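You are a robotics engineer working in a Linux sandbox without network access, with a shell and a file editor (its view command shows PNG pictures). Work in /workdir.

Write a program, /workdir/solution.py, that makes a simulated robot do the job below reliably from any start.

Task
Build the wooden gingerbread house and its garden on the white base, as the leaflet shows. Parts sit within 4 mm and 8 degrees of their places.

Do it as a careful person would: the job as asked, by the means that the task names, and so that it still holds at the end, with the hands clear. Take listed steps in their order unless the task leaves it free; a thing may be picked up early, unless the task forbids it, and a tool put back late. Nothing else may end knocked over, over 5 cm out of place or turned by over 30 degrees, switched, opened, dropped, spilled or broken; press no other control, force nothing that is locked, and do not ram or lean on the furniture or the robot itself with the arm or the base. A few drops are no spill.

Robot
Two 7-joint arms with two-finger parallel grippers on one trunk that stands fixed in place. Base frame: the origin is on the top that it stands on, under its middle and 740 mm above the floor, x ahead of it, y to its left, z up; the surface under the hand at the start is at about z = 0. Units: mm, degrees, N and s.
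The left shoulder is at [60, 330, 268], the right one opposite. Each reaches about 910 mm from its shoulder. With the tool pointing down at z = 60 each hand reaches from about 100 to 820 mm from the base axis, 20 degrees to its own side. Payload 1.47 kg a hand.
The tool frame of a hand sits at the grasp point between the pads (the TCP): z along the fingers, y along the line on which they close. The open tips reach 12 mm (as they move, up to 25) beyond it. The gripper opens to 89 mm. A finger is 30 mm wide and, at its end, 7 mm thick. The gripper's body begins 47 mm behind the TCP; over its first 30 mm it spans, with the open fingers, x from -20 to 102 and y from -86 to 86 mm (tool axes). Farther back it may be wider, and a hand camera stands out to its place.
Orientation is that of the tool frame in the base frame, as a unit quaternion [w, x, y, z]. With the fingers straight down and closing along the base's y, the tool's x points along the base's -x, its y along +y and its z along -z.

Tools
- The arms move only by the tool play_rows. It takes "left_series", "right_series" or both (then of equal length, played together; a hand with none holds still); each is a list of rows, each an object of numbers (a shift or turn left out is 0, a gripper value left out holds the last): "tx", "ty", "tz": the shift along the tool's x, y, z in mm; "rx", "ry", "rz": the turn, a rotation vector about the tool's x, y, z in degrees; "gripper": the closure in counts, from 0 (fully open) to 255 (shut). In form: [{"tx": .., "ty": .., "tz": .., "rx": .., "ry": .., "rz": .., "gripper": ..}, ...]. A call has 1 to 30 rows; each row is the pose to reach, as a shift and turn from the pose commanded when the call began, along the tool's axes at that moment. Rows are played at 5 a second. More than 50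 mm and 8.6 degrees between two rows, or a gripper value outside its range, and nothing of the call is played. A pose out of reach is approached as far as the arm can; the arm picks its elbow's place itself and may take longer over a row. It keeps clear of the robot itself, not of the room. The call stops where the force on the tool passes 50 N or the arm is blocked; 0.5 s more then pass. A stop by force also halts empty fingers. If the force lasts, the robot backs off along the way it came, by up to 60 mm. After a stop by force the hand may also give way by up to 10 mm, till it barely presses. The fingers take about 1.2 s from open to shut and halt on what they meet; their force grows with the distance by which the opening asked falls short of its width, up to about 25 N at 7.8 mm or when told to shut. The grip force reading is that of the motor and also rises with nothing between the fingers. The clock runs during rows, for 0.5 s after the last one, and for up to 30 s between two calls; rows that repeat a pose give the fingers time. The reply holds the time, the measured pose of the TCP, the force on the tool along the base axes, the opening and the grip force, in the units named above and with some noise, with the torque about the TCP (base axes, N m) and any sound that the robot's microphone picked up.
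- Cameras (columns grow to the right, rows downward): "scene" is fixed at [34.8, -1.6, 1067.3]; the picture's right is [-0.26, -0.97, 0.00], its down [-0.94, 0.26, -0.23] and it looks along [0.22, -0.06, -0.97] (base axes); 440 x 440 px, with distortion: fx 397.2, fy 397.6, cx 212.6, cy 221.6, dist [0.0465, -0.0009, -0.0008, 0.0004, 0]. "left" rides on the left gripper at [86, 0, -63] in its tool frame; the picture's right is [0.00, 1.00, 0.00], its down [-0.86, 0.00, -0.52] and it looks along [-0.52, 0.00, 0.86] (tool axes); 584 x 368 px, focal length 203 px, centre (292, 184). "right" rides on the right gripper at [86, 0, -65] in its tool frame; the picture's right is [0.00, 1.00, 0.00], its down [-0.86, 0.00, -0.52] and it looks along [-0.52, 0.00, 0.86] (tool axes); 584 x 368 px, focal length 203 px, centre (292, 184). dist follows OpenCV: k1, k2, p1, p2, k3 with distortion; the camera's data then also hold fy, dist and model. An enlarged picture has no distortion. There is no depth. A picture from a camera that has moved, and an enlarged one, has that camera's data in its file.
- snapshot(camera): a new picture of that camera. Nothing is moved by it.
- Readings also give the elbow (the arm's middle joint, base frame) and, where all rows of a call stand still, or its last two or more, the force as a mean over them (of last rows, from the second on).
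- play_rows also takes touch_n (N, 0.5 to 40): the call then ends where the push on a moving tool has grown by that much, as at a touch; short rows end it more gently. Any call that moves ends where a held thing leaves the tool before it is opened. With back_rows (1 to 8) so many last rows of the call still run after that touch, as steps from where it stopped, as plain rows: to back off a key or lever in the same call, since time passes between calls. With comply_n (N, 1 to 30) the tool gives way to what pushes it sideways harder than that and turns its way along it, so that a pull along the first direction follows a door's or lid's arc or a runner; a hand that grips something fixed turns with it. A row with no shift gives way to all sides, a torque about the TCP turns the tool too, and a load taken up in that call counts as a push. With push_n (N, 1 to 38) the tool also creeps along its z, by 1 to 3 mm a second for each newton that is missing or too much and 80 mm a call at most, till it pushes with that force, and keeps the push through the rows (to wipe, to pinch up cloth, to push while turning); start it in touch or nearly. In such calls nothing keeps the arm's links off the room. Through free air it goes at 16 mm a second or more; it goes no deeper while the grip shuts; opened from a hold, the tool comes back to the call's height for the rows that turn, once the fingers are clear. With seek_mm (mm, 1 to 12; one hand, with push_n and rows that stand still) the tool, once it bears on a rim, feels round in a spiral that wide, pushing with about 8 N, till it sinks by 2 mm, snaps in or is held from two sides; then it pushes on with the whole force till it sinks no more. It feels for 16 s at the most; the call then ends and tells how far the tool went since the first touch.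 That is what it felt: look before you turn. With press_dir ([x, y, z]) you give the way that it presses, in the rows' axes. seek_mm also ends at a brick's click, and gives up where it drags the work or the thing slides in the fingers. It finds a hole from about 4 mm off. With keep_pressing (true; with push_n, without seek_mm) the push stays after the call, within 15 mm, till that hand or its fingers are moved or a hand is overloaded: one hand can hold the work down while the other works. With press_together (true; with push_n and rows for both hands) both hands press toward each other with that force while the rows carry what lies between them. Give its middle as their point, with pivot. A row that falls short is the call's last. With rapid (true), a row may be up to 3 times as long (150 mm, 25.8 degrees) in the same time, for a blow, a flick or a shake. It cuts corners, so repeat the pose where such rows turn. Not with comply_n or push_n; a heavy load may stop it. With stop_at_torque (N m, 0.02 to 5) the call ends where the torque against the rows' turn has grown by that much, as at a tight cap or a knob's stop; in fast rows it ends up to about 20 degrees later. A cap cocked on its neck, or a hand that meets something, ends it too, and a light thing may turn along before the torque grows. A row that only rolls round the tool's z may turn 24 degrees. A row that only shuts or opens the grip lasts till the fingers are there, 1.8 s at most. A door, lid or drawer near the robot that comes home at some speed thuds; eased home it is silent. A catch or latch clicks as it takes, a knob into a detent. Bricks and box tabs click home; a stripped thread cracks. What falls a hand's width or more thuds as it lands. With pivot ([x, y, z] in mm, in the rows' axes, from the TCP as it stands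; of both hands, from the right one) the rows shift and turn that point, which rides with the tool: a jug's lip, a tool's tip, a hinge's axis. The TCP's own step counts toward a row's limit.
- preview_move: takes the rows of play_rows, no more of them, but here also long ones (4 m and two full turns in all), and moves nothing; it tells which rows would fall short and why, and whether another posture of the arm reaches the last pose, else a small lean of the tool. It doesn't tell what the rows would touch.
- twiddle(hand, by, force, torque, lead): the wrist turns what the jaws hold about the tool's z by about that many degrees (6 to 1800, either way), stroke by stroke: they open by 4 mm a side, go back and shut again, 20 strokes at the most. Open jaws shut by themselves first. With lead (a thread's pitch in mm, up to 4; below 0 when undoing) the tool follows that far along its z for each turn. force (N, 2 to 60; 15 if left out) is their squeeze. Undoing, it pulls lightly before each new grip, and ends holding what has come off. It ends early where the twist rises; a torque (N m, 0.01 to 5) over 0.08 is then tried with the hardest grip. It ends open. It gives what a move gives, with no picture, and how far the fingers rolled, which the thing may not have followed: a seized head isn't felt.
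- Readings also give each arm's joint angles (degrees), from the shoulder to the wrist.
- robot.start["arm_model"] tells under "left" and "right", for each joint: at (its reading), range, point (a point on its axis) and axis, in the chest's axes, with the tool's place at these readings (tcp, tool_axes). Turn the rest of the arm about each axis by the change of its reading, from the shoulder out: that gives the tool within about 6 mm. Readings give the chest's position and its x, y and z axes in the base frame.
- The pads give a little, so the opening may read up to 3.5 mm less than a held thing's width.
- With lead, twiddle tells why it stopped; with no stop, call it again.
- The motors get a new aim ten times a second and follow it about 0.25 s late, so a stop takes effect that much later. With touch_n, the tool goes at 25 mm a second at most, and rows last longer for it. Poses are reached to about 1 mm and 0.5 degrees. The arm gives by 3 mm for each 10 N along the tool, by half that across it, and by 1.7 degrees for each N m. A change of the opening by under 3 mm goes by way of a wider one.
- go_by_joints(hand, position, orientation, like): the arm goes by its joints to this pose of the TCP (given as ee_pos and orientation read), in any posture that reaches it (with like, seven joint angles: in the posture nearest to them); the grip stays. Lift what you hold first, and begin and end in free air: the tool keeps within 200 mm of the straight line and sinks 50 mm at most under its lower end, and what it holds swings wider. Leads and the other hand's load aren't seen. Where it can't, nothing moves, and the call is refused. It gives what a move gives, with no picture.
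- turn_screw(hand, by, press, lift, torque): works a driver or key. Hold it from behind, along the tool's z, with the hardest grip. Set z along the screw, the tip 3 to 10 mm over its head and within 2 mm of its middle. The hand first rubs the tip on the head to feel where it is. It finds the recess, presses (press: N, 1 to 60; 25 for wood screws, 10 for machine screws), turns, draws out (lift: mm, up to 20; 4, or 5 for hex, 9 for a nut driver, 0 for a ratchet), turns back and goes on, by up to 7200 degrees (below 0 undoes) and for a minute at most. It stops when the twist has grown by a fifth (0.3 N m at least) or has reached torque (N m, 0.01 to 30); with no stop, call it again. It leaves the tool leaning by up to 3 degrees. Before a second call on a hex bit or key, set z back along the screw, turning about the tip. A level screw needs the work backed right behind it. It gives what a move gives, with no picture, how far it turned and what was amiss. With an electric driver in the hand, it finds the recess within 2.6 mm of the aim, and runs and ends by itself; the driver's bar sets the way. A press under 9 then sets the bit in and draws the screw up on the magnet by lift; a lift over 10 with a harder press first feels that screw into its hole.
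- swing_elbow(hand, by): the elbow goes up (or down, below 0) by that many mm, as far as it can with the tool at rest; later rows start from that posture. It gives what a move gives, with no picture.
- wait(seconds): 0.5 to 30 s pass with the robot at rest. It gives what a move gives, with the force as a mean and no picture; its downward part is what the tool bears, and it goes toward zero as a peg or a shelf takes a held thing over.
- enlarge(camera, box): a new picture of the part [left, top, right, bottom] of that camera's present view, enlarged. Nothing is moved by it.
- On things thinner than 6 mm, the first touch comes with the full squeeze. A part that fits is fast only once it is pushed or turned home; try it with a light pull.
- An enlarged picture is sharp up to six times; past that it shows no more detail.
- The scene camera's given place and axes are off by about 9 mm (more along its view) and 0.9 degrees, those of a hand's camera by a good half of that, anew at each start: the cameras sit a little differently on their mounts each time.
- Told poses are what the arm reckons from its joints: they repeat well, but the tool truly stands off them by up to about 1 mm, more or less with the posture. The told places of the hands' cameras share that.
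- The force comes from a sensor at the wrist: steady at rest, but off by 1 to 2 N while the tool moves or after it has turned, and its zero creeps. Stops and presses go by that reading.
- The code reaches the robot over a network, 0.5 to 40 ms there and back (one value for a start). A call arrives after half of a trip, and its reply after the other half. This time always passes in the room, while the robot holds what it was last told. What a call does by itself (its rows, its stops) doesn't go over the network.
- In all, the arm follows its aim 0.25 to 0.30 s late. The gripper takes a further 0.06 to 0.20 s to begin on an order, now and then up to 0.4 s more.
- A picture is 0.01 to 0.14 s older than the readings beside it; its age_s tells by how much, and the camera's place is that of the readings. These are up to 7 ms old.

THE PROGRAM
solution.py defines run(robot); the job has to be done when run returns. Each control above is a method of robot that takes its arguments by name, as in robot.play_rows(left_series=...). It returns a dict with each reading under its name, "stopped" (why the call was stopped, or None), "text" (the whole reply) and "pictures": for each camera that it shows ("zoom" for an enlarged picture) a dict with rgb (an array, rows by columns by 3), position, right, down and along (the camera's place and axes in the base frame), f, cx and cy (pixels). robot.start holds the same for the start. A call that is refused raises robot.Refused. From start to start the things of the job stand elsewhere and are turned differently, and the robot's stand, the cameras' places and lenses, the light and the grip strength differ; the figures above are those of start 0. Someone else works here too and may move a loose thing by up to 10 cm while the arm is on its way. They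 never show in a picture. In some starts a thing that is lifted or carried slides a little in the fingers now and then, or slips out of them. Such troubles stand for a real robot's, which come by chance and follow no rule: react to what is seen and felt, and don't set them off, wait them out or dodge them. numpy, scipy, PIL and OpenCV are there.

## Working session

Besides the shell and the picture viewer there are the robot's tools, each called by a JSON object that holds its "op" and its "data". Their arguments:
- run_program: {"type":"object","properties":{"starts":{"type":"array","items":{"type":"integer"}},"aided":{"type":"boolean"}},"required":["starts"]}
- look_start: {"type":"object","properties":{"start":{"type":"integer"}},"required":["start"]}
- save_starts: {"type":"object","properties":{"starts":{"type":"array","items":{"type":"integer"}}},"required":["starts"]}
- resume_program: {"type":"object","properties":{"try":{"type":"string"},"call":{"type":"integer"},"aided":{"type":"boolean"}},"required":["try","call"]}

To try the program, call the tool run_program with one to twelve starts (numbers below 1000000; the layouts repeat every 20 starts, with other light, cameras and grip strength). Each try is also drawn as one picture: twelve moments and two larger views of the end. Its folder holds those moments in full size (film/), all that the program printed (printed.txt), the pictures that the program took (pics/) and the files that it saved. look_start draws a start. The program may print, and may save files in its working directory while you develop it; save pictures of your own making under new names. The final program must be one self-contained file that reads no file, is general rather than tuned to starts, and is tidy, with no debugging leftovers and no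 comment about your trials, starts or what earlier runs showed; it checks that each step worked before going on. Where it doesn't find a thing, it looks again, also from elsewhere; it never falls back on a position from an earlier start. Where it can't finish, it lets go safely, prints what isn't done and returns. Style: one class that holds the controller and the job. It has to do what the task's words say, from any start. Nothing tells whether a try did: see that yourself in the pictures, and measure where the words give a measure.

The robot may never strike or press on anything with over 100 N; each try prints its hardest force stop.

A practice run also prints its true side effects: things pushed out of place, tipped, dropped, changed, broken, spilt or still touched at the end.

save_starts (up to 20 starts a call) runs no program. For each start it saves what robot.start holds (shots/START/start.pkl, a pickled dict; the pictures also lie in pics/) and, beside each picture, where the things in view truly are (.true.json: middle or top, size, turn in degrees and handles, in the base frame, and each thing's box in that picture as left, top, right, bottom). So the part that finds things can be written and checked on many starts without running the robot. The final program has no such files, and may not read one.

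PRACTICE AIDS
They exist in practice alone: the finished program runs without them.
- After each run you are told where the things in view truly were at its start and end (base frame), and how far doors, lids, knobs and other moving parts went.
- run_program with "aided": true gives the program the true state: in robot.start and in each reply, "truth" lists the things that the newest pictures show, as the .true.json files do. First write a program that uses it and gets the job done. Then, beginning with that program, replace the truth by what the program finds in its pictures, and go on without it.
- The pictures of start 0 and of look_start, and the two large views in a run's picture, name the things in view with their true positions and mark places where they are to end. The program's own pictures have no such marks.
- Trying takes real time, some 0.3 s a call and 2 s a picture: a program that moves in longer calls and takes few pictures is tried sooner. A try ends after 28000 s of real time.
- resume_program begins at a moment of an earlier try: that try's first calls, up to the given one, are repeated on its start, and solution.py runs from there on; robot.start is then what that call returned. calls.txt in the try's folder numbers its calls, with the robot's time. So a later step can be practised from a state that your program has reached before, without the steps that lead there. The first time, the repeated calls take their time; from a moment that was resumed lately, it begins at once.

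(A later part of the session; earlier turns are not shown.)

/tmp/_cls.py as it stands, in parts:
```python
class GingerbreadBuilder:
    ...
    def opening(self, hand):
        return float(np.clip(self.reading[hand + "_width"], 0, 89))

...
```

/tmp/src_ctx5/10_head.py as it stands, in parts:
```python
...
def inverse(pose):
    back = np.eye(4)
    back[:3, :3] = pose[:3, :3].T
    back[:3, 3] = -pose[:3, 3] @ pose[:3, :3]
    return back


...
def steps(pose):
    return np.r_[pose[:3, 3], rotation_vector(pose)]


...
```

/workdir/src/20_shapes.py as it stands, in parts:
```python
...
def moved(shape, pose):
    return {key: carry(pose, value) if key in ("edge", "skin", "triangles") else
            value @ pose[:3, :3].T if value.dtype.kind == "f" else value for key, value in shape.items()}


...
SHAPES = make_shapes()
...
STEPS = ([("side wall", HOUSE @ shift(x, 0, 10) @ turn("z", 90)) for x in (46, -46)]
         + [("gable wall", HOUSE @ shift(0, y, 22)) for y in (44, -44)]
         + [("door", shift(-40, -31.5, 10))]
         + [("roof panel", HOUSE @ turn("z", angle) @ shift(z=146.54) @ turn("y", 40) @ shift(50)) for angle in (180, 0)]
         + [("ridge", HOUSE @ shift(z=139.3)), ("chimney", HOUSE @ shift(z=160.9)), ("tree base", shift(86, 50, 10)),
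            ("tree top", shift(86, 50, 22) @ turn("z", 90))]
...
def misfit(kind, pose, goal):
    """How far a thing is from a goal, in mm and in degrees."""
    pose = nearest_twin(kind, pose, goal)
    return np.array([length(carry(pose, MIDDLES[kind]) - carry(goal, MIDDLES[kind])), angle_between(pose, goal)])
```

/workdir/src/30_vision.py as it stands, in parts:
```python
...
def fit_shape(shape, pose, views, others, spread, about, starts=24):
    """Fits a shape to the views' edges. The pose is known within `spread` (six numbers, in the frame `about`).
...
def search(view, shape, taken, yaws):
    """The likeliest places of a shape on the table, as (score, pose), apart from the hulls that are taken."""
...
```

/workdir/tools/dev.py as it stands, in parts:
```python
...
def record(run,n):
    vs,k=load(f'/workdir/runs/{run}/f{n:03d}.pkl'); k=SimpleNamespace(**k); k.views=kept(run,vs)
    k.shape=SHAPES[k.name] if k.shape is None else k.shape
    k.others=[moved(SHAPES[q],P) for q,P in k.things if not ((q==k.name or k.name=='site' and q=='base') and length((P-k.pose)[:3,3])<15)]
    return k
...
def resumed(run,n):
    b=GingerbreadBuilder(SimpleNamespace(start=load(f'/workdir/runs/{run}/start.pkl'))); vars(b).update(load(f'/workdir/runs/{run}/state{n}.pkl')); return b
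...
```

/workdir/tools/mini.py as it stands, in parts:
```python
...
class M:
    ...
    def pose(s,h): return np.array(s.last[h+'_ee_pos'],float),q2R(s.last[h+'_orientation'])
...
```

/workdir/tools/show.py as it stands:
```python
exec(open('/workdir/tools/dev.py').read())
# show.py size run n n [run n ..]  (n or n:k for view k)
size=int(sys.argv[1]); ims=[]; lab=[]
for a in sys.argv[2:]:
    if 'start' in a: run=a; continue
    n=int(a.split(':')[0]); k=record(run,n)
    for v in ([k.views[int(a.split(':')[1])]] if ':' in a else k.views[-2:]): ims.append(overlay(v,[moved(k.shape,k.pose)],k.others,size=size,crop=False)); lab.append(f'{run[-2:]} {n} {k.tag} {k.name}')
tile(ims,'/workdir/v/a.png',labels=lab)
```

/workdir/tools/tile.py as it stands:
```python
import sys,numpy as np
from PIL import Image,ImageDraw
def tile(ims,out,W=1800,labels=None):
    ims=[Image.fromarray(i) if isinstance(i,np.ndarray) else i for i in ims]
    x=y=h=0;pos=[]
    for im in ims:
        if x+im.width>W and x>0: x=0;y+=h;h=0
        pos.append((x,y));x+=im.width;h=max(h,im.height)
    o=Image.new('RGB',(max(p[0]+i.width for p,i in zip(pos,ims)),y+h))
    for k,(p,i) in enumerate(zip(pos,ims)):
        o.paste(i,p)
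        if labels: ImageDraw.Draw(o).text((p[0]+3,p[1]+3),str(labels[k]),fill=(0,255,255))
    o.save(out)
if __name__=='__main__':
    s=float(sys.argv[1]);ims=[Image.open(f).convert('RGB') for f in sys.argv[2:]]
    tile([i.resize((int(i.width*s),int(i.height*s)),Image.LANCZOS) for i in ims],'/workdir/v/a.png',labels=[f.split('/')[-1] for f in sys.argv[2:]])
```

```bash
cd /workdir; ls runs/031_start4/film runs/031_start12/film | tr '\n' ' '; python3 - <<'E'
import glob,sys
sys.path.insert(0,'/workdir/tools')
from tile import *
ims=[];lab=[]
for s,box,idx in((4,None,(3,4,5,6)),(12,None,(5,6,7,8))):
    F=sorted(glob.glob(f'/workdir/runs/031_start{s}/film/*'))
    for i in idx: ims.append(Image.open(F[i]).convert('RGB')); lab.append(f'{s} '+F[i].split('/')[-1])
tile(ims,'/workdir/v/a.png',labels=lab)
E
grep "=====" runs/031_start4/log.txt | cut -c1-50 | sed -n 8,16p; grep "=====" runs/031_start12/log.txt | cut -c1-50 | sed -n 9,17p
```

```text
runs/031_start12/film: 00_0s.png 01_47s.png 02_101s.png 03_155s.png 04_220s.png 05_273s.png 06_378s.png 07_467s.png 08_649s.png 09_893s.png 10_993s.png 11_1162s.png  runs/031_start4/film: 00_0s.png 01_45s.png 02_120s.png 03_184s.png 04_283s.png 05_391s.png 06_609s.png 07_839s.png 08_1037s.png 09_1215s.png 10_1503s.png 11_1717s.png 324 444s ===== door right-left 470.13 [-22.31 7.48
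384 536s ===== roof panel right 83.77 [5.17 2.98 3
420 586s ===== roof panel left 86.49 [5.17 2.98 35
457 641s ===== ridge right 38.18 [-0.00 0.00 28.86
489 679s ===== ridge right-left 460.72 [32.57 42.0
546 760s ===== chimney right 138.76 [2.08 0.00 34.
580 805s ===== tree base left 31.80 [0.00 0.00 67.
635 892s ===== tree base right-left-right 821.30 [
714 1012s ===== tree top left 54.13 [0.00 0.00 82.
382 548s ===== door left 134.29 [-0.00 17.71 56.71
416 593s ===== roof panel left 71.41 [-0.00 0.00 3
452 643s ===== roof panel right 67.78 [-0.00 0.00 
485 686s ===== ridge right 142.00 [6.68 0.00 53.58
520 730s ===== ridge right 146.50 [-0.00 10.91 48.
554 779s ===== chimney right 206.21 [21.80 0.00 32
590 830s ===== tree base left 39.18 [0.00 0.00 67.
626 878s ===== tree base right-left 413.38 [27.38 
687 974s ===== tree top left 43.67 [0.00 0.00 82.8
```

View /workdir/v/a.png

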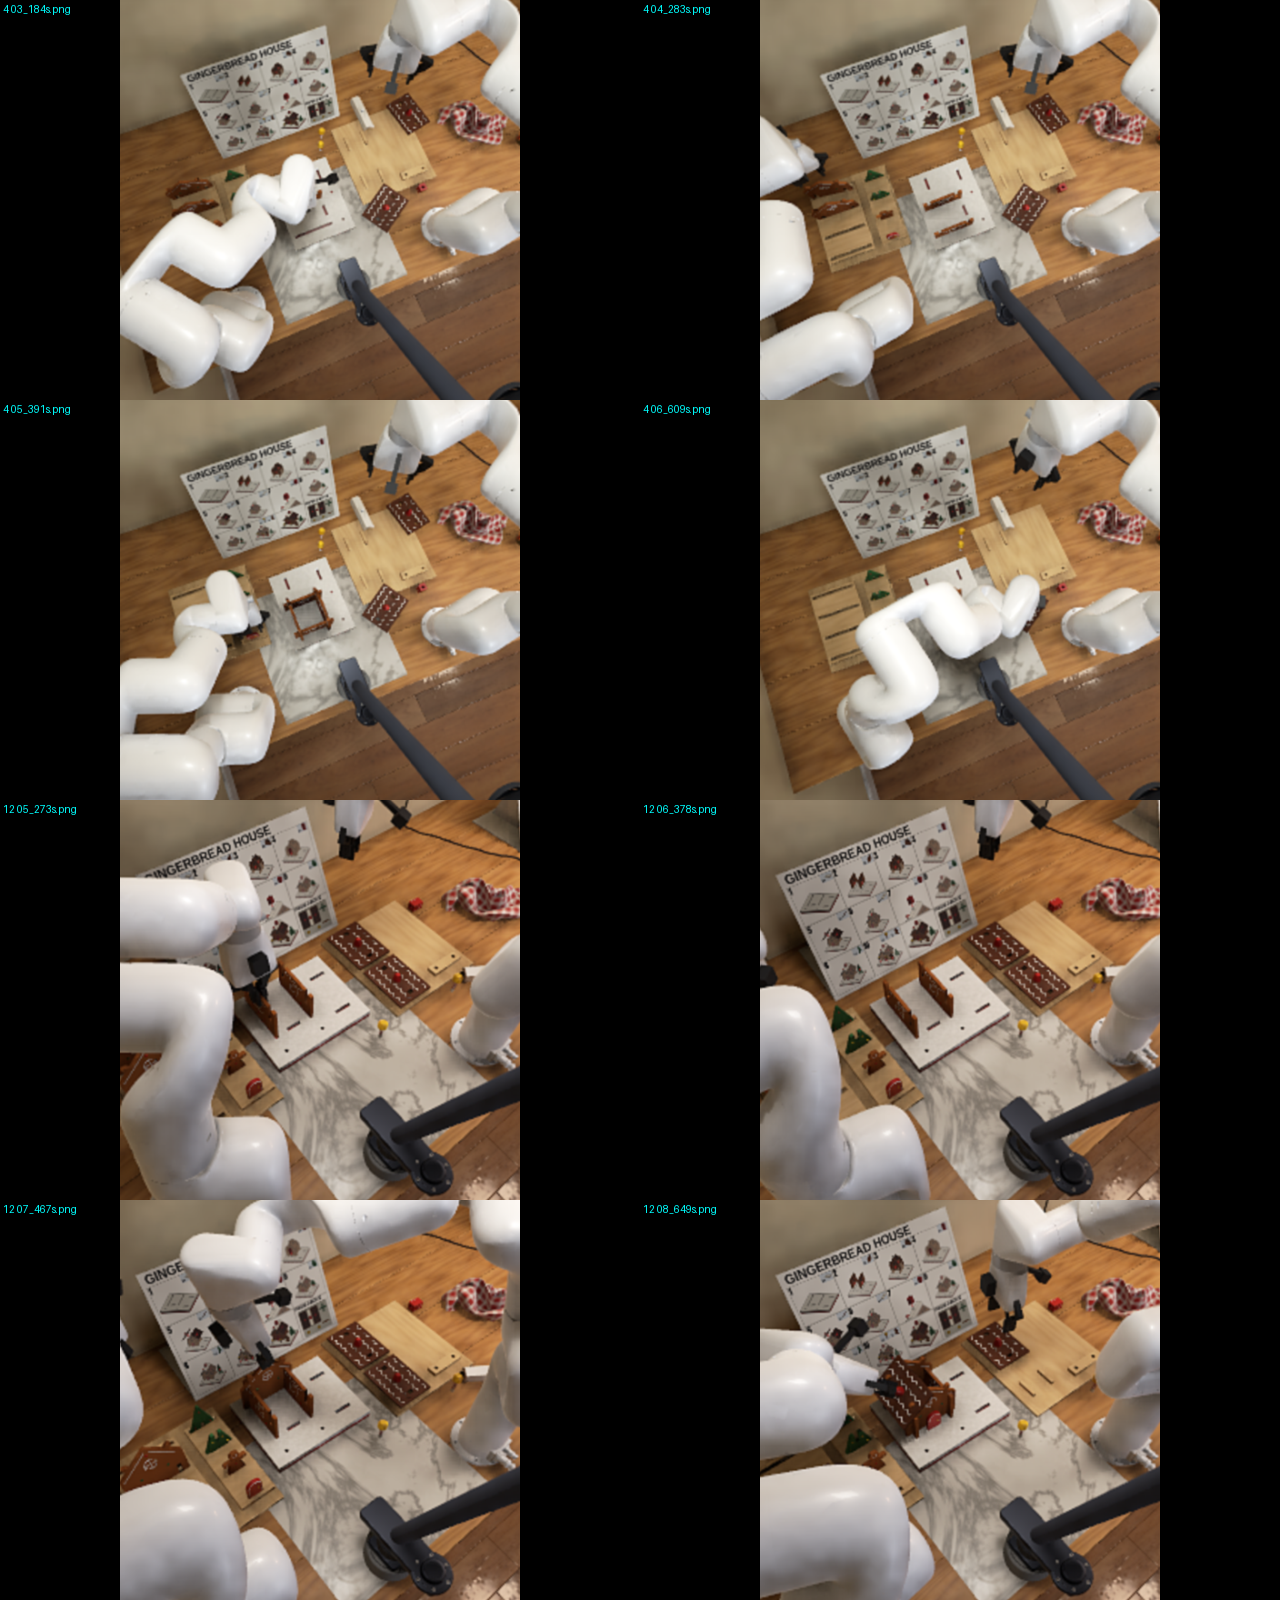

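```bash
cd /workdir && a=$(awk '$1>476 && /anyhow/{print substr($3,2); exit}' runs/031_start4/log.txt); b=$(awk '$1>507 && /anyhow/{print substr($3,2); exit}' runs/031_start12/log.txt); c=$(awk '$1>485 && /held/{print substr($3,2); exit}' runs/031_start12/log.txt); awk '$1>=625 && $1<=697' runs/031_start8/log.txt | cut -c1-135; python3 tools/show.py 580 031_start4 $a:0 031_start12 $b:0 $c:0
```

```text
625 895s #163 site site 0.72(0.82 0.64) n1406 [-0.32 -0.15 0.08 -0.06 0.18 0.07]
625 895s #164 look ridge 0.89(0.89 1.00) n356 [-0.82 0.27 -0.11 -0.26 -0.38 0.10]
625 895s placed ridge [-0.70 0.19 -0.11 -0.26 -0.38 0.10]
625 895s save step
625 895s ===== chimney right 297.66 [19.75 0.00 30.40 155.88 0.00 -90.00]
626 899s FAIL there is no free way for the right arm
626 899s save fail
626 899s save step
626 899s ===== chimney right 303.63 [-19.75 0.00 30.40 155.88 -0.00 90.00]
634 915s #165 look chimney 0.95(0.95 0.89) n242 [1.24 0.99 2.79 -0.32 0.78 -0.95]
637 917s #166 look chimney 0.94(0.94 0.88) n359 [-0.01 -0.04 -0.05 0.00 -0.00 -0.03]
642 926s grasp [0.14 0.27 -0.24 0.01 0.19 0.11] F[0.1, -0.2, 1.0] M[0.0, 0.03, 0.04] w21.8
646 929s #167 held chimney 0.83(0.91 0.69) n85 [-0.25 0.29 -0.21 -0.03 0.23 -0.01]
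646 929s #168 held chimney 0.82(0.91 0.66) n85 [-1.15 0.41 0.00 -0.02 0.35 -0.05]
646 929s #169 held chimney 0.82(0.90 0.68) n85 [-0.29 0.29 -3.25 -0.04 0.45 -0.01]
646 929s hold [-0.36 0.29 -0.05 -0.03 0.23 0.00]
653 940s #170 held chimney 0.60(0.71 0.59) n143 [-0.21 0.27 0.22 0.03 -0.16 0.05]
653 940s #171 held chimney 0.78(0.78 0.96) n145 [2.97 0.36 8.14 0.05 10.60 0.02]
653 940s #172 held chimney 0.59(0.71 0.57) n143 [0.37 -0.03 -1.64 0.01 -0.42 0.02]
653 940s hold [-7.77 0.36 6.85 0.00 10.60 0.05]
654 940s #173 site site 0.69(0.69 0.98) n157 [0.96 -2.61 0.55 -0.02 0.00 -0.22]
654 940s save hover
656 944s lower [-0.49 -0.43 10.48 -0.05 -0.12 0.18] F[-0.6, -0.2, 1.2] M[0.06, -0.01, 0.03] w21.8
657 946s lower [-0.63 -0.52 10.47 -0.08 -0.09 0.25] F[0.0, -0.3, 0.4] M[-0.03, 0.01, -0.02] w21.8
659 947s #174 held chimney 0.54(0.54 0.99) n94 [-0.34 -0.16 -0.01 0.04 -0.17 0.04]
659 947s #175 held chimney 0.94(0.94 0.99) n86 [-0.01 0.30 -0.07 -0.05 -0.13 -0.02]
662 951s lower [-0.14 -0.27 10.75 -0.09 -0.01 -0.29] F[-0.2, 0.0, 1.2] M[0.04, 0.03, -0.01] w21.8
663 952s lower [-0.35 -0.35 10.75 -0.09 -0.01 -0.29] F[-0.4, 0.7, 0.8] M[-0.09, -0.02, 0.01] w21.8
665 954s #176 held chimney 0.52(0.52 0.99) n98 [-0.06 0.02 0.06 -0.01 -0.09 -0.09]
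665 954s #177 held chimney 0.92(0.92 0.99) n86 [-0.00 0.29 -0.07 -0.05 -0.13 -0.02]
668 958s lower [0.78 0.18 10.56 0.30 0.26 0.24] F[0.4, -0.4, 0.6] M[0.02, 0.08, -0.06] w21.8
669 960s lower [0.77 0.08 10.56 0.30 0.26 0.24] F[-0.7, 0.4, 1.0] M[0.0, -0.05, 0.05] w21.8
671 960s #178 held chimney 0.25(0.25 0.90) n103 [-0.03 0.22 0.07 -0.04 -0.04 0.02]
671 960s #179 held chimney 0.86(0.86 0.99) n90 [-0.01 0.29 -0.06 -0.03 -0.13 -0.02]
674 965s lower [-1.05 -1.38 10.49 -0.10 -0.16 -0.29] F[-0.3, 0.0, 1.0] M[0.0, 0.01, 0.01] w21.8
675 966s lower [-1.31 -1.39 10.46 -0.02 -0.09 -0.25] F[-0.1, -0.1, 0.4] M[-0.06, 0.0, -0.01] w21.8
677 967s #180 held chimney 0.64(0.64 0.99) n108 [0.26 -0.12 0.71 0.08 0.47 -0.04]
677 967s #181 held chimney 0.95(0.95 0.99) n84 [-0.00 -0.28 -0.09 0.10 -0.13 -0.03]
680 972s lower [-0.54 1.28 10.58 -0.08 -0.09 0.25] F[-0.1, 0.0, 0.6] M[-0.01, 0.04, -0.04] w21.8
681 973s lower [-0.62 1.29 10.59 -0.05 -0.12 0.18] F[0.4, 0.4, 0.6] M[-0.07, 0.04, -0.04] w21.8
683 974s #182 held chimney 0.44(0.44 0.98) n108 [-0.25 0.02 -0.10 -0.01 0.10 0.03]
683 974s #183 held chimney 0.96(0.96 0.99) n82 [-0.01 0.29 -0.06 -0.06 -0.13 -0.02]
688 977s #184 held chimney 0.68(0.76 0.65) n159 [-0.26 0.27 0.22 0.01 -0.17 0.05]
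688 977s #185 held chimney 0.67(0.76 0.64) n159 [-0.18 0.27 1.55 -0.02 -0.20 0.06]
688 977s #186 held chimney 0.85(0.85 0.99) n169 [-0.04 -0.30 -2.73 0.01 0.14 -0.02]
688 977s hold [-8.01 0.07 7.02 0.02 10.74 0.05]
689 977s #187 site site 0.58(0.58 0.92) n138 [-0.03 -4.40 0.08 0.05 -0.00 0.09]
689 977s save hover
691 984s lower [0.16 -0.25 -5.53 -0.06 -0.29 -0.43] F[0.2, 0.7, 0.9] M[-0.11, 0.01, -0.03] w21.8
697 990s #188 site site 0.25(0.27 0.66) n1164 [-0.27 -0.41 -0.02 -0.04 -0.02 0.02]
697 990s FAIL the base isn't where it was
697 990s save fail
```

View /workdir/v/a.png

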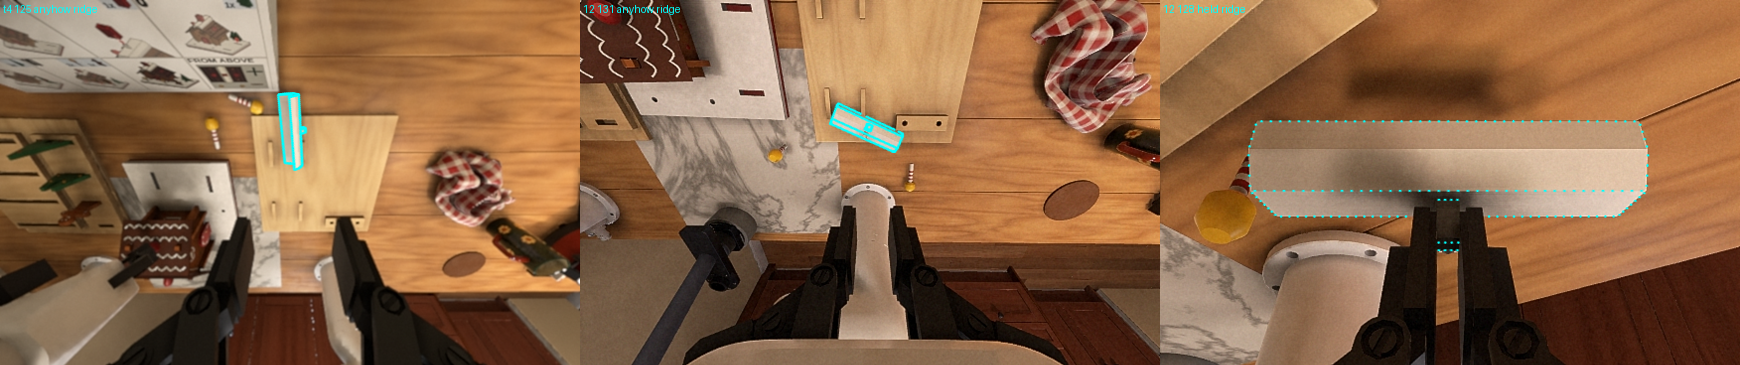

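```bash
cd /workdir && python3 tools/show.py 440 031_start8 173:0 173:1 173:2 171:0 175:0 187:0 187:2 186:0
```

```text
(no output)
```

View /workdir/v/a.png

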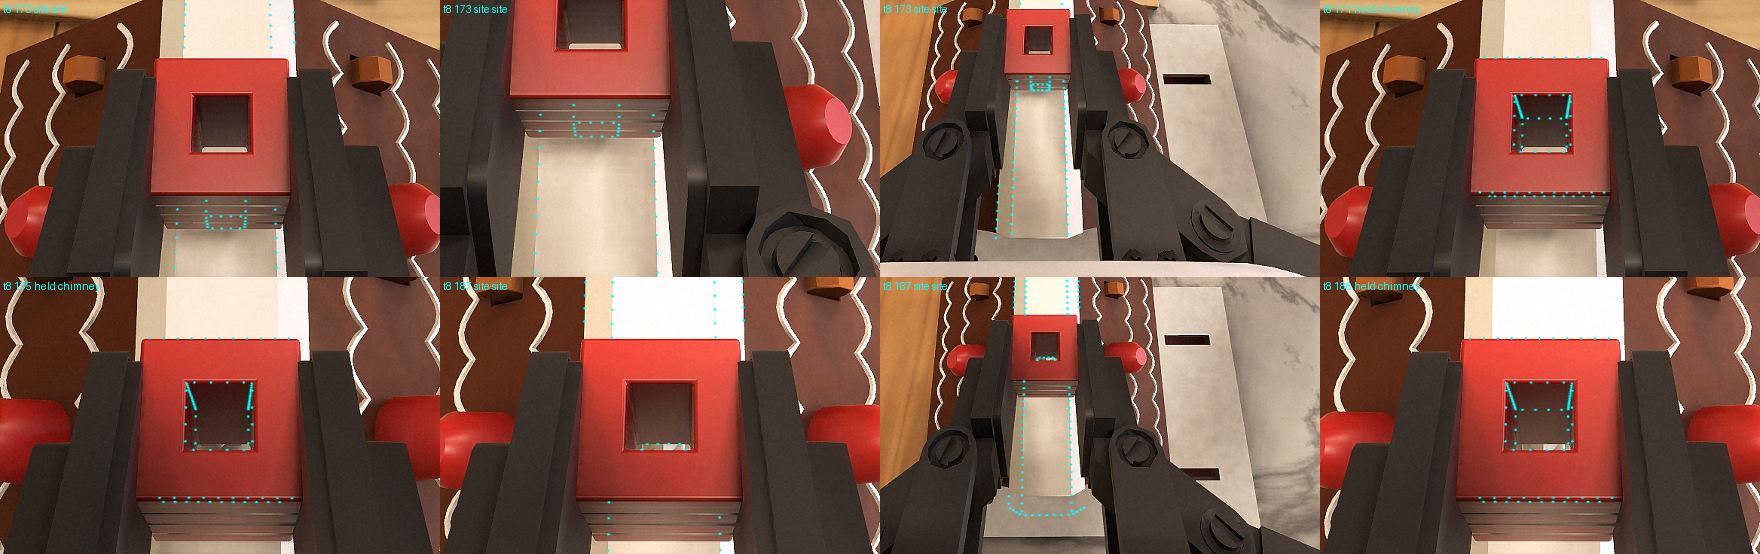

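```bash
cd /workdir && cat > tools/slides.py <<'E'
import re,glob,sys,numpy as np
for f in sorted(sum([glob.glob(f'/workdir/runs/{p}*/log.txt') for p in sys.argv[1:]],[])):
    L=open(f).read().split('\n'); prev=np.zeros(6)
    for i,l in enumerate(L):
        if ' grasp ' in l: prev=np.zeros(6)
        if re.search(r's hold \[',l):
            v=np.array(re.findall(r'-?\d+\.\d+',l),float)
            if np.linalg.norm((v-prev)[:3])>2 or abs(v-prev)[3:].max()>2:
                sc=[re.search(r'held (.*) (\d\.\d\d)\((\S+) (\S+)\)',x).groups() for x in L[i-3:i]]
                nxt=next((x for x in L[i+1:] if re.search(' lower | grasp |FAIL',x)),'')
                print(f.split('/')[-2].replace('_start','/'),l.split()[0],sc[0][0][:6],*[s[1][1:]+'/'+s[2][2:] for s in sc],(v-prev)[[0,2,4]].round().astype(int),nxt.split()[2],nxt.split()[5] if 'lower' in nxt else '')
            prev=v
E
python3 tools/slides.py 029 030 031; awk '$1>=489 && $1<=580' runs/031_start4/log.txt | grep -E "site|lower|placed|hold " | cut -c1-100
```

```text
029/62 117 side w .55/55 .76/76 .75/75 [-1  0  2] FAIL 
029/62 211 side w .57/57 .77/77 .78/78 [0 2 3] FAIL 
029/69 358 chimne .65/74 .78/83 .72/80 [-2  0  2] grasp 
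029/78 401 chimne .44/44 .83/83 .47/47 [-1  1  1] lower -1.42
031/1 448 ridge .03/05 .04/08 .06/13 [3 6 1] lower -3.48
031/12 166 side w .75/75 .92/92 .92/92 [1 3 0] lower 10.67
031/12 574 chimne .52/64 .78/98 .64/80 [-6  3  7] lower 0.45
031/12 581 chimne .97/97 .98/98 .97/97 [ 6 -3 -7] lower 0.45
031/14 213 side w .69/79 .78/88 .70/80 [ 3  0 -3] lower -0.45
031/14 325 gable  .73/73 .84/84 .84/84 [0 5 0] lower -0.12
031/4 565 chimne .53/53 .94/94 .46/46 [-4  4  7] lower 0.85
031/4 872 candy  .44/53 .54/66 .48/59 [ 0 -1  2] FAIL 
031/8 186 side w .36/43 .40/44 .44/46 [ 3 10 -1] lower 11.62
031/8 194 side w .46/48 .61/61 .79/79 [2 8 1] lower 11.62
031/8 330 gable  .74/74 .91/91 .91/91 [0 3 0] lower -0.35
031/8 653 chimne .60/71 .78/78 .59/71 [-7  7 10] lower 10.48
508 711s hold [0.09 -0.35 0.87 0.04 0.43 -0.16]
512 718s hold [0.27 -0.30 0.10 0.01 0.13 -0.25]
531 742s hold [0.20 -0.15 0.25 -0.06 0.00 -0.25]
537 749s hold [0.34 -0.22 0.22 0.06 -0.06 -0.11]
538 749s #143 site site 0.81(0.82 0.79) n2492 [0.12 0.13 0.42 -0.01 0.19 0.02]
540 755s lower [0.03 0.38 1.14 0.05 -0.21 0.07] F[-0.1, -0.1, 0.8] M[0.04, 0.01, -0.05] w8.0
546 760s #144 site site 0.83(0.85 0.78) n2150 [-0.46 0.36 0.33 0.15 0.07 0.03]
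546 760s placed ridge [-0.23 0.26 0.35 0.50 -0.15 -0.12]
565 786s hold [-4.40 -0.82 3.95 0.01 7.11 -0.12]
571 794s hold [-4.52 -0.92 4.17 0.05 7.39 -0.16]
572 794s #154 site site 0.89(0.89 0.96) n455 [0.19 -0.24 0.08 0.00 0.07 -0.48]
574 800s lower [0.05 0.25 0.85 0.16 0.03 -0.21] F[0.5, 0.1, 0.4] M[0.04, 0.0, -0.04] w22.1
580 805s #155 site site 0.76(0.80 0.74) n1367 [0.11 -0.37 -0.59 -0.19 -0.00 0.10]
580 805s placed chimney [-0.07 0.17 -0.55 0.07 0.08 0.30]
```

```bash
cd /workdir && f(){ awk -v c=$2 '$1==c && /held/{print substr($3,2)}' runs/$1/log.txt | head -$3 | sed 's/$/:0/' | tr '\n' ' '; }; python3 tools/show.py 440 031_start12 $(f 031_start12 574 2) 031_start4 $(f 031_start4 565 2) 031_start8 170:0 029_start69 $(f 029_start69 358 1) 031_start1 $(f 031_start1 448 1) 029_start78 $(f 029_start78 401 1)
```

```text
(no output)
```

View /workdir/v/a.png

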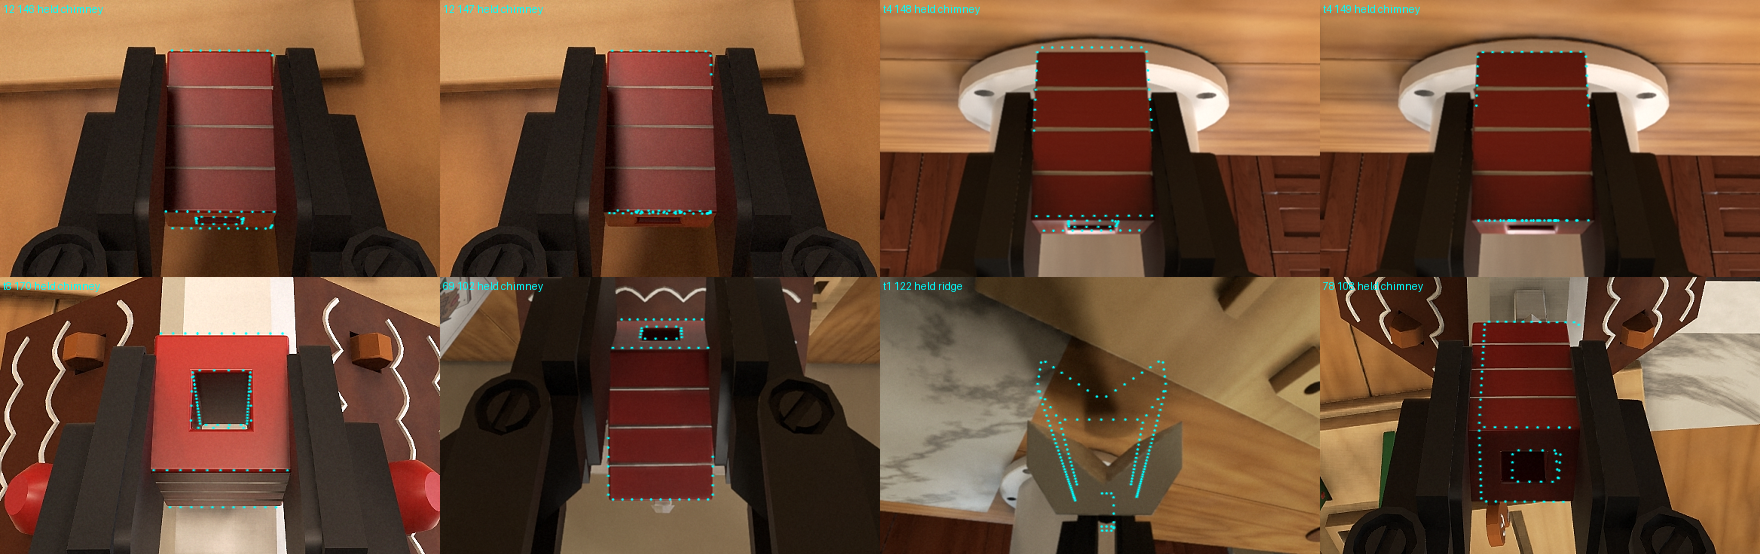

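```bash
cd /workdir && cat > /tmp/a.py <<'E'
exec(open('/workdir/tools/dev.py').read())
import re,collections
R=collections.defaultdict(list)
for f in glob.glob('/workdir/runs/029*/log.txt')+glob.glob('/workdir/runs/03*/log.txt'):
    L=open(f).read().split('\n')
    for i,l in enumerate(L):
        if re.search(r's hold \[',l):
            sc=[re.search(r'held (.*) (\d\.\d\d)\(',x).groups() for x in L[i-3:i]]; R[sc[0][0]].append(max(float(s[1]) for s in sc))
for k,v in R.items(): print(k,len(v),sorted(v)[:4],np.median(v))
for run in ('031_start4','031_start12','031_start17'):
    out=[]
    for l in open(f'/workdir/runs/{run}/log.txt'):
        if 'site site' not in l: continue
        k=record(run,int(l.split()[2][1:])); T=dict(k.things); G=STEPS[7][1]
        if 'ridge' not in T or misfit('ridge',T['ridge'],T['base']@G)[0]>1: continue
        ch=k.pose@inverse(T['base']); P=k.pose@G
        f=fit_shape(SHAPES['ridge'],P,k.views,[moved(SHAPES[q],ch@Q) for q,Q in k.things if q!='ridge'],(.5,3,.5,.3,1,.3),P,60)
        out.append('%s:%.1f(%.2f)'%(l.split()[0],(inverse(P)@f.pose)[1,3],f.score))
    print(run,*out)
E
python3 /tmp/a.py
```

```text
side wall 102 [0.44, 0.68, 0.75, 0.76] 0.895
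gable wall 74 [0.62, 0.68, 0.7, 0.71] 0.865
door 41 [0.0, 0.39, 0.48, 0.8] 0.91
roof panel 45 [0.73, 0.75, 0.76, 0.79] 0.91
ridge 29 [0.06, 0.16, 0.55, 0.56] 0.88
chimney 26 [0.55, 0.76, 0.77, 0.78] 0.865
tree base 29 [0.53, 0.59, 0.67, 0.72] 0.84
tree top 20 [0.59, 0.62, 0.67, 0.77] 0.9
candy post 34 [0.54, 0.54, 0.56, 0.59] 0.795
figure 16 [0.78, 0.84, 0.85, 0.86] 0.885
031_start4 546:-0.1(0.90) 572:-0.0(0.89) 580:2.6(0.93) 706:0.0(0.00) 714:0.0(0.00) 800:2.3(0.96) 809:2.2(0.94) 940:0.0(0.00) 948:0.0(0.00)
031_start12 554:0.1(0.93) 582:0.0(0.75) 590:1.0(0.72) 678:0.0(0.00) 687:0.0(0.00)
031_start17 518:0.5(0.88) 544:0.0(0.95) 552:1.0(0.98) 579:0.0(0.00) 587:0.0(0.00)
```

```bash
cd /workdir && awk '$1>=149 && $1<=214' runs/031_start8/log.txt | grep -v save | cut -c1-125 | sed 's/side wall/sw/;s/ M\[.*//' | tail -n +4; echo; awk '$1>=182 && $1<=196' runs/031_start14/log.txt | grep -v save | cut -c1-125 | tail -n +4; grep -E "^ ?(16[2-4]) " runs/031_start8/calls.txt | cut -c1-200
```

```text
149 230s ===== sw right 73.99 [0.00 0.00 87.38 180.00 0.00 0.00]
158 244s #38 look sw 0.91(0.91 0.88) n629 [0.91 -4.50 0.68 5.94 -0.12 0.12]
161 246s #39 look sw 0.92(0.92 0.89) n804 [-0.01 -0.04 -0.12 0.07 -0.02 -0.03]
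164 252s FAIL the hand met something on its way to the sw
166 256s ===== sw left 153.20 [17.38 0.00 92.51 178.46 0.00 -23.49]
174 269s #40 look sw 0.96(0.96 0.88) n538 [-0.01 0.26 -0.88 -0.11 -0.04 -0.15]
177 272s #41 look sw 0.95(0.95 0.90) n692 [0.00 -0.03 0.04 -0.04 0.03 0.01]
182 281s grasp [0.07 0.29 -0.51 0.07 -0.01 0.04] F[0.2, 0.2, 0.1]
186 284s #42 held sw 0.36(0.43 0.58) n130 [-0.08 -0.44 -0.04 0.32 -0.01 -0.21]
186 284s #43 held sw 0.40(0.44 0.67) n135 [2.14 -0.50 5.01 0.38 -4.46 -0.16]
186 284s #44 held sw 0.44(0.46 0.74) n121 [0.09 -0.26 7.13 0.42 -0.70 -0.22]
186 284s hold [2.85 -0.21 9.76 0.35 -0.70 -0.32]
194 293s #45 held sw 0.46(0.48 0.73) n158 [0.00 -0.82 0.05 0.25 0.02 -0.17]
194 293s #46 held sw 0.61(0.61 0.88) n164 [-0.27 -0.47 11.35 0.44 3.65 -0.47]
194 293s #47 held sw 0.79(0.79 0.93) n162 [-0.10 0.05 5.73 0.65 1.19 -0.29]
194 293s hold [4.93 -0.19 18.17 0.90 0.50 -0.78]
195 293s #48 site site 0.93(0.93 0.99) n719 [-0.29 0.89 -0.40 -0.05 0.14 -0.20]
197 297s lower [0.19 0.47 11.62 0.13 0.01 0.18] F[0.4, 0.1, 0.6]
200 301s lower [1.24 0.27 11.48 0.08 0.18 -0.22] F[-0.1, -0.4, 0.0]
203 305s lower [-1.83 -0.10 10.05 -0.16 0.11 -0.19] F[-0.1, -0.1, -1.0]
204 307s lower [-0.40 0.31 5.92 -0.08 0.01 -0.12] F[-0.1, -0.1, -0.3]
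205 309s lower [1.34 -0.52 2.91 -0.34 -0.37 -0.08] F[0.8, 0.1, 0.6]
206 311s lower [0.05 -0.39 3.20 -0.34 -0.37 -0.08] F[0.1, -0.2, 0.6]
208 312s #49 held sw 0.77(0.81 0.73) n113 [-0.14 -0.12 0.84 0.39 -0.33 -0.13]
208 312s #50 held sw 0.65(0.68 0.74) n114 [0.02 -0.06 -0.29 0.54 0.16 -0.03]
214 317s #51 site site 0.94(0.94 0.92) n1480 [-0.23 -0.07 0.43 -0.03 0.02 0.09]
214 317s #52 look sw 0.73(0.77 0.74) n471 [-0.05 0.65 3.00 0.60 0.97 -0.37]
214 317s placed sw [-0.79 1.11 3.01 0.60 0.97 -0.37]
214 317s NOTE doubt sw 0.73 [3.07 1.20]

182 258s ===== side wall left 106.30 [0.00 0.00 87.38 180.00 0.00 0.00]
189 267s #42 look side wall 0.92(0.92 0.91) n625 [-0.20 -4.60 -0.54 8.67 0.03 -0.21]
192 269s #43 look side wall 0.91(0.91 0.91) n797 [0.05 0.09 0.09 0.00 -0.05 0.08]
195 274s FAIL the hand met something on its way to the side wall
196 276s ===== side wall left 178.97 [-11.19 0.00 93.38 173.87 -0.00 46.59]
162 247.2 s play_rows
163 248.8 s play_rows
164 252.0 s play_rows
```

```bash
cd /workdir && python3 tools/show.py 440 031_start8 39:2 44:0 47:0 49:0 031_start14 43:2 031_start12 $(awk '$1>141 && /held/{print substr($3,2)}' runs/031_start12/log.txt | sed -n '6p' | sed 's/$//'); cat > /tmp/a.py <<'E'
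exec(open('/workdir/tools/dev.py').read())
for run,n,h in (('031_start8',164,'right'),('031_start14',195,'left')):
    b=resumed(run,n); p=[t for t in b.things if t.kind=='side wall' and t.goal is None][0]
    print(steps(inverse(p.pose)@b.tool[h]),b.opening(h),b.reading[h+'_force'],b.reading['stopped'],steps(p.pose))
E
python3 /tmp/a.py;  awk '$1>=141 && $1<=194' runs/031_start12/log.txt | grep -E "lower|hold|site|look" | cut -c1-105 | sed 's/side wall/sw/;s/ F\[.*//' | tail -n +1
```

```text
[  0.62  -0.73  94.3  179.66   0.05   0.1 ] 16.8 [0.1, -0.1, 0.8] stopped in row 13 (right hand): the force on the tool changed by as much as was asked; the commanded pose now lies on the row's line, as far along as the tool got [323.86 259.43  10.8    4.71   4.83  94.09]
[ -0.33  -0.65  98.76 179.55  -0.21  -0.01] 16.7 [-0.1, 0.2, 0.6] stopped in row 13 (left hand): the force on the tool changed by as much as was asked; the commanded pose now lies on the row's line, as far along as the tool got [299.55 540.32  10.07   6.35   7.56  99.93]
148 224s #32 look sw 0.87(0.87 0.86) n607 [-0.10 0.18 0.03 0.12 -0.55 0.14]
151 227s #33 look sw 0.89(0.89 0.88) n773 [0.01 -0.00 -0.02 -0.01 -0.01 -0.03]
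160 238s hold [0.04 -0.31 0.07 -0.13 0.15 -0.31]
166 246s hold [1.01 -0.38 2.60 -0.13 -0.30 -0.25]
167 246s #40 site site 0.89(0.89 0.94) n623 [-0.99 0.09 -0.36 -0.05 0.23 0.34]
169 250s lower [0.08 0.21 10.67 0.12 -0.04 0.11]
170 251s lower [0.26 0.21 10.66 0.12 -0.15 0.11]
173 255s lower [2.01 -0.26 11.98 -0.23 0.07 0.16]
176 258s lower [-1.18 0.38 11.49 0.15 0.32 -0.47]
179 262s lower [0.03 0.94 11.66 -0.13 -0.15 0.03]
182 266s lower [0.66 -0.85 10.46 -0.12 -0.27 0.03]
183 267s lower [0.46 -0.86 9.86 -0.12 -0.27 0.03]
190 271s hold [1.09 -0.45 2.53 -0.15 -0.35 -0.21]
191 271s #46 site site 0.90(0.90 0.95) n627 [0.22 0.07 0.15 -0.07 -0.05 0.11]
193 277s lower [-0.31 0.05 -0.02 0.13 0.07 -0.02]
```

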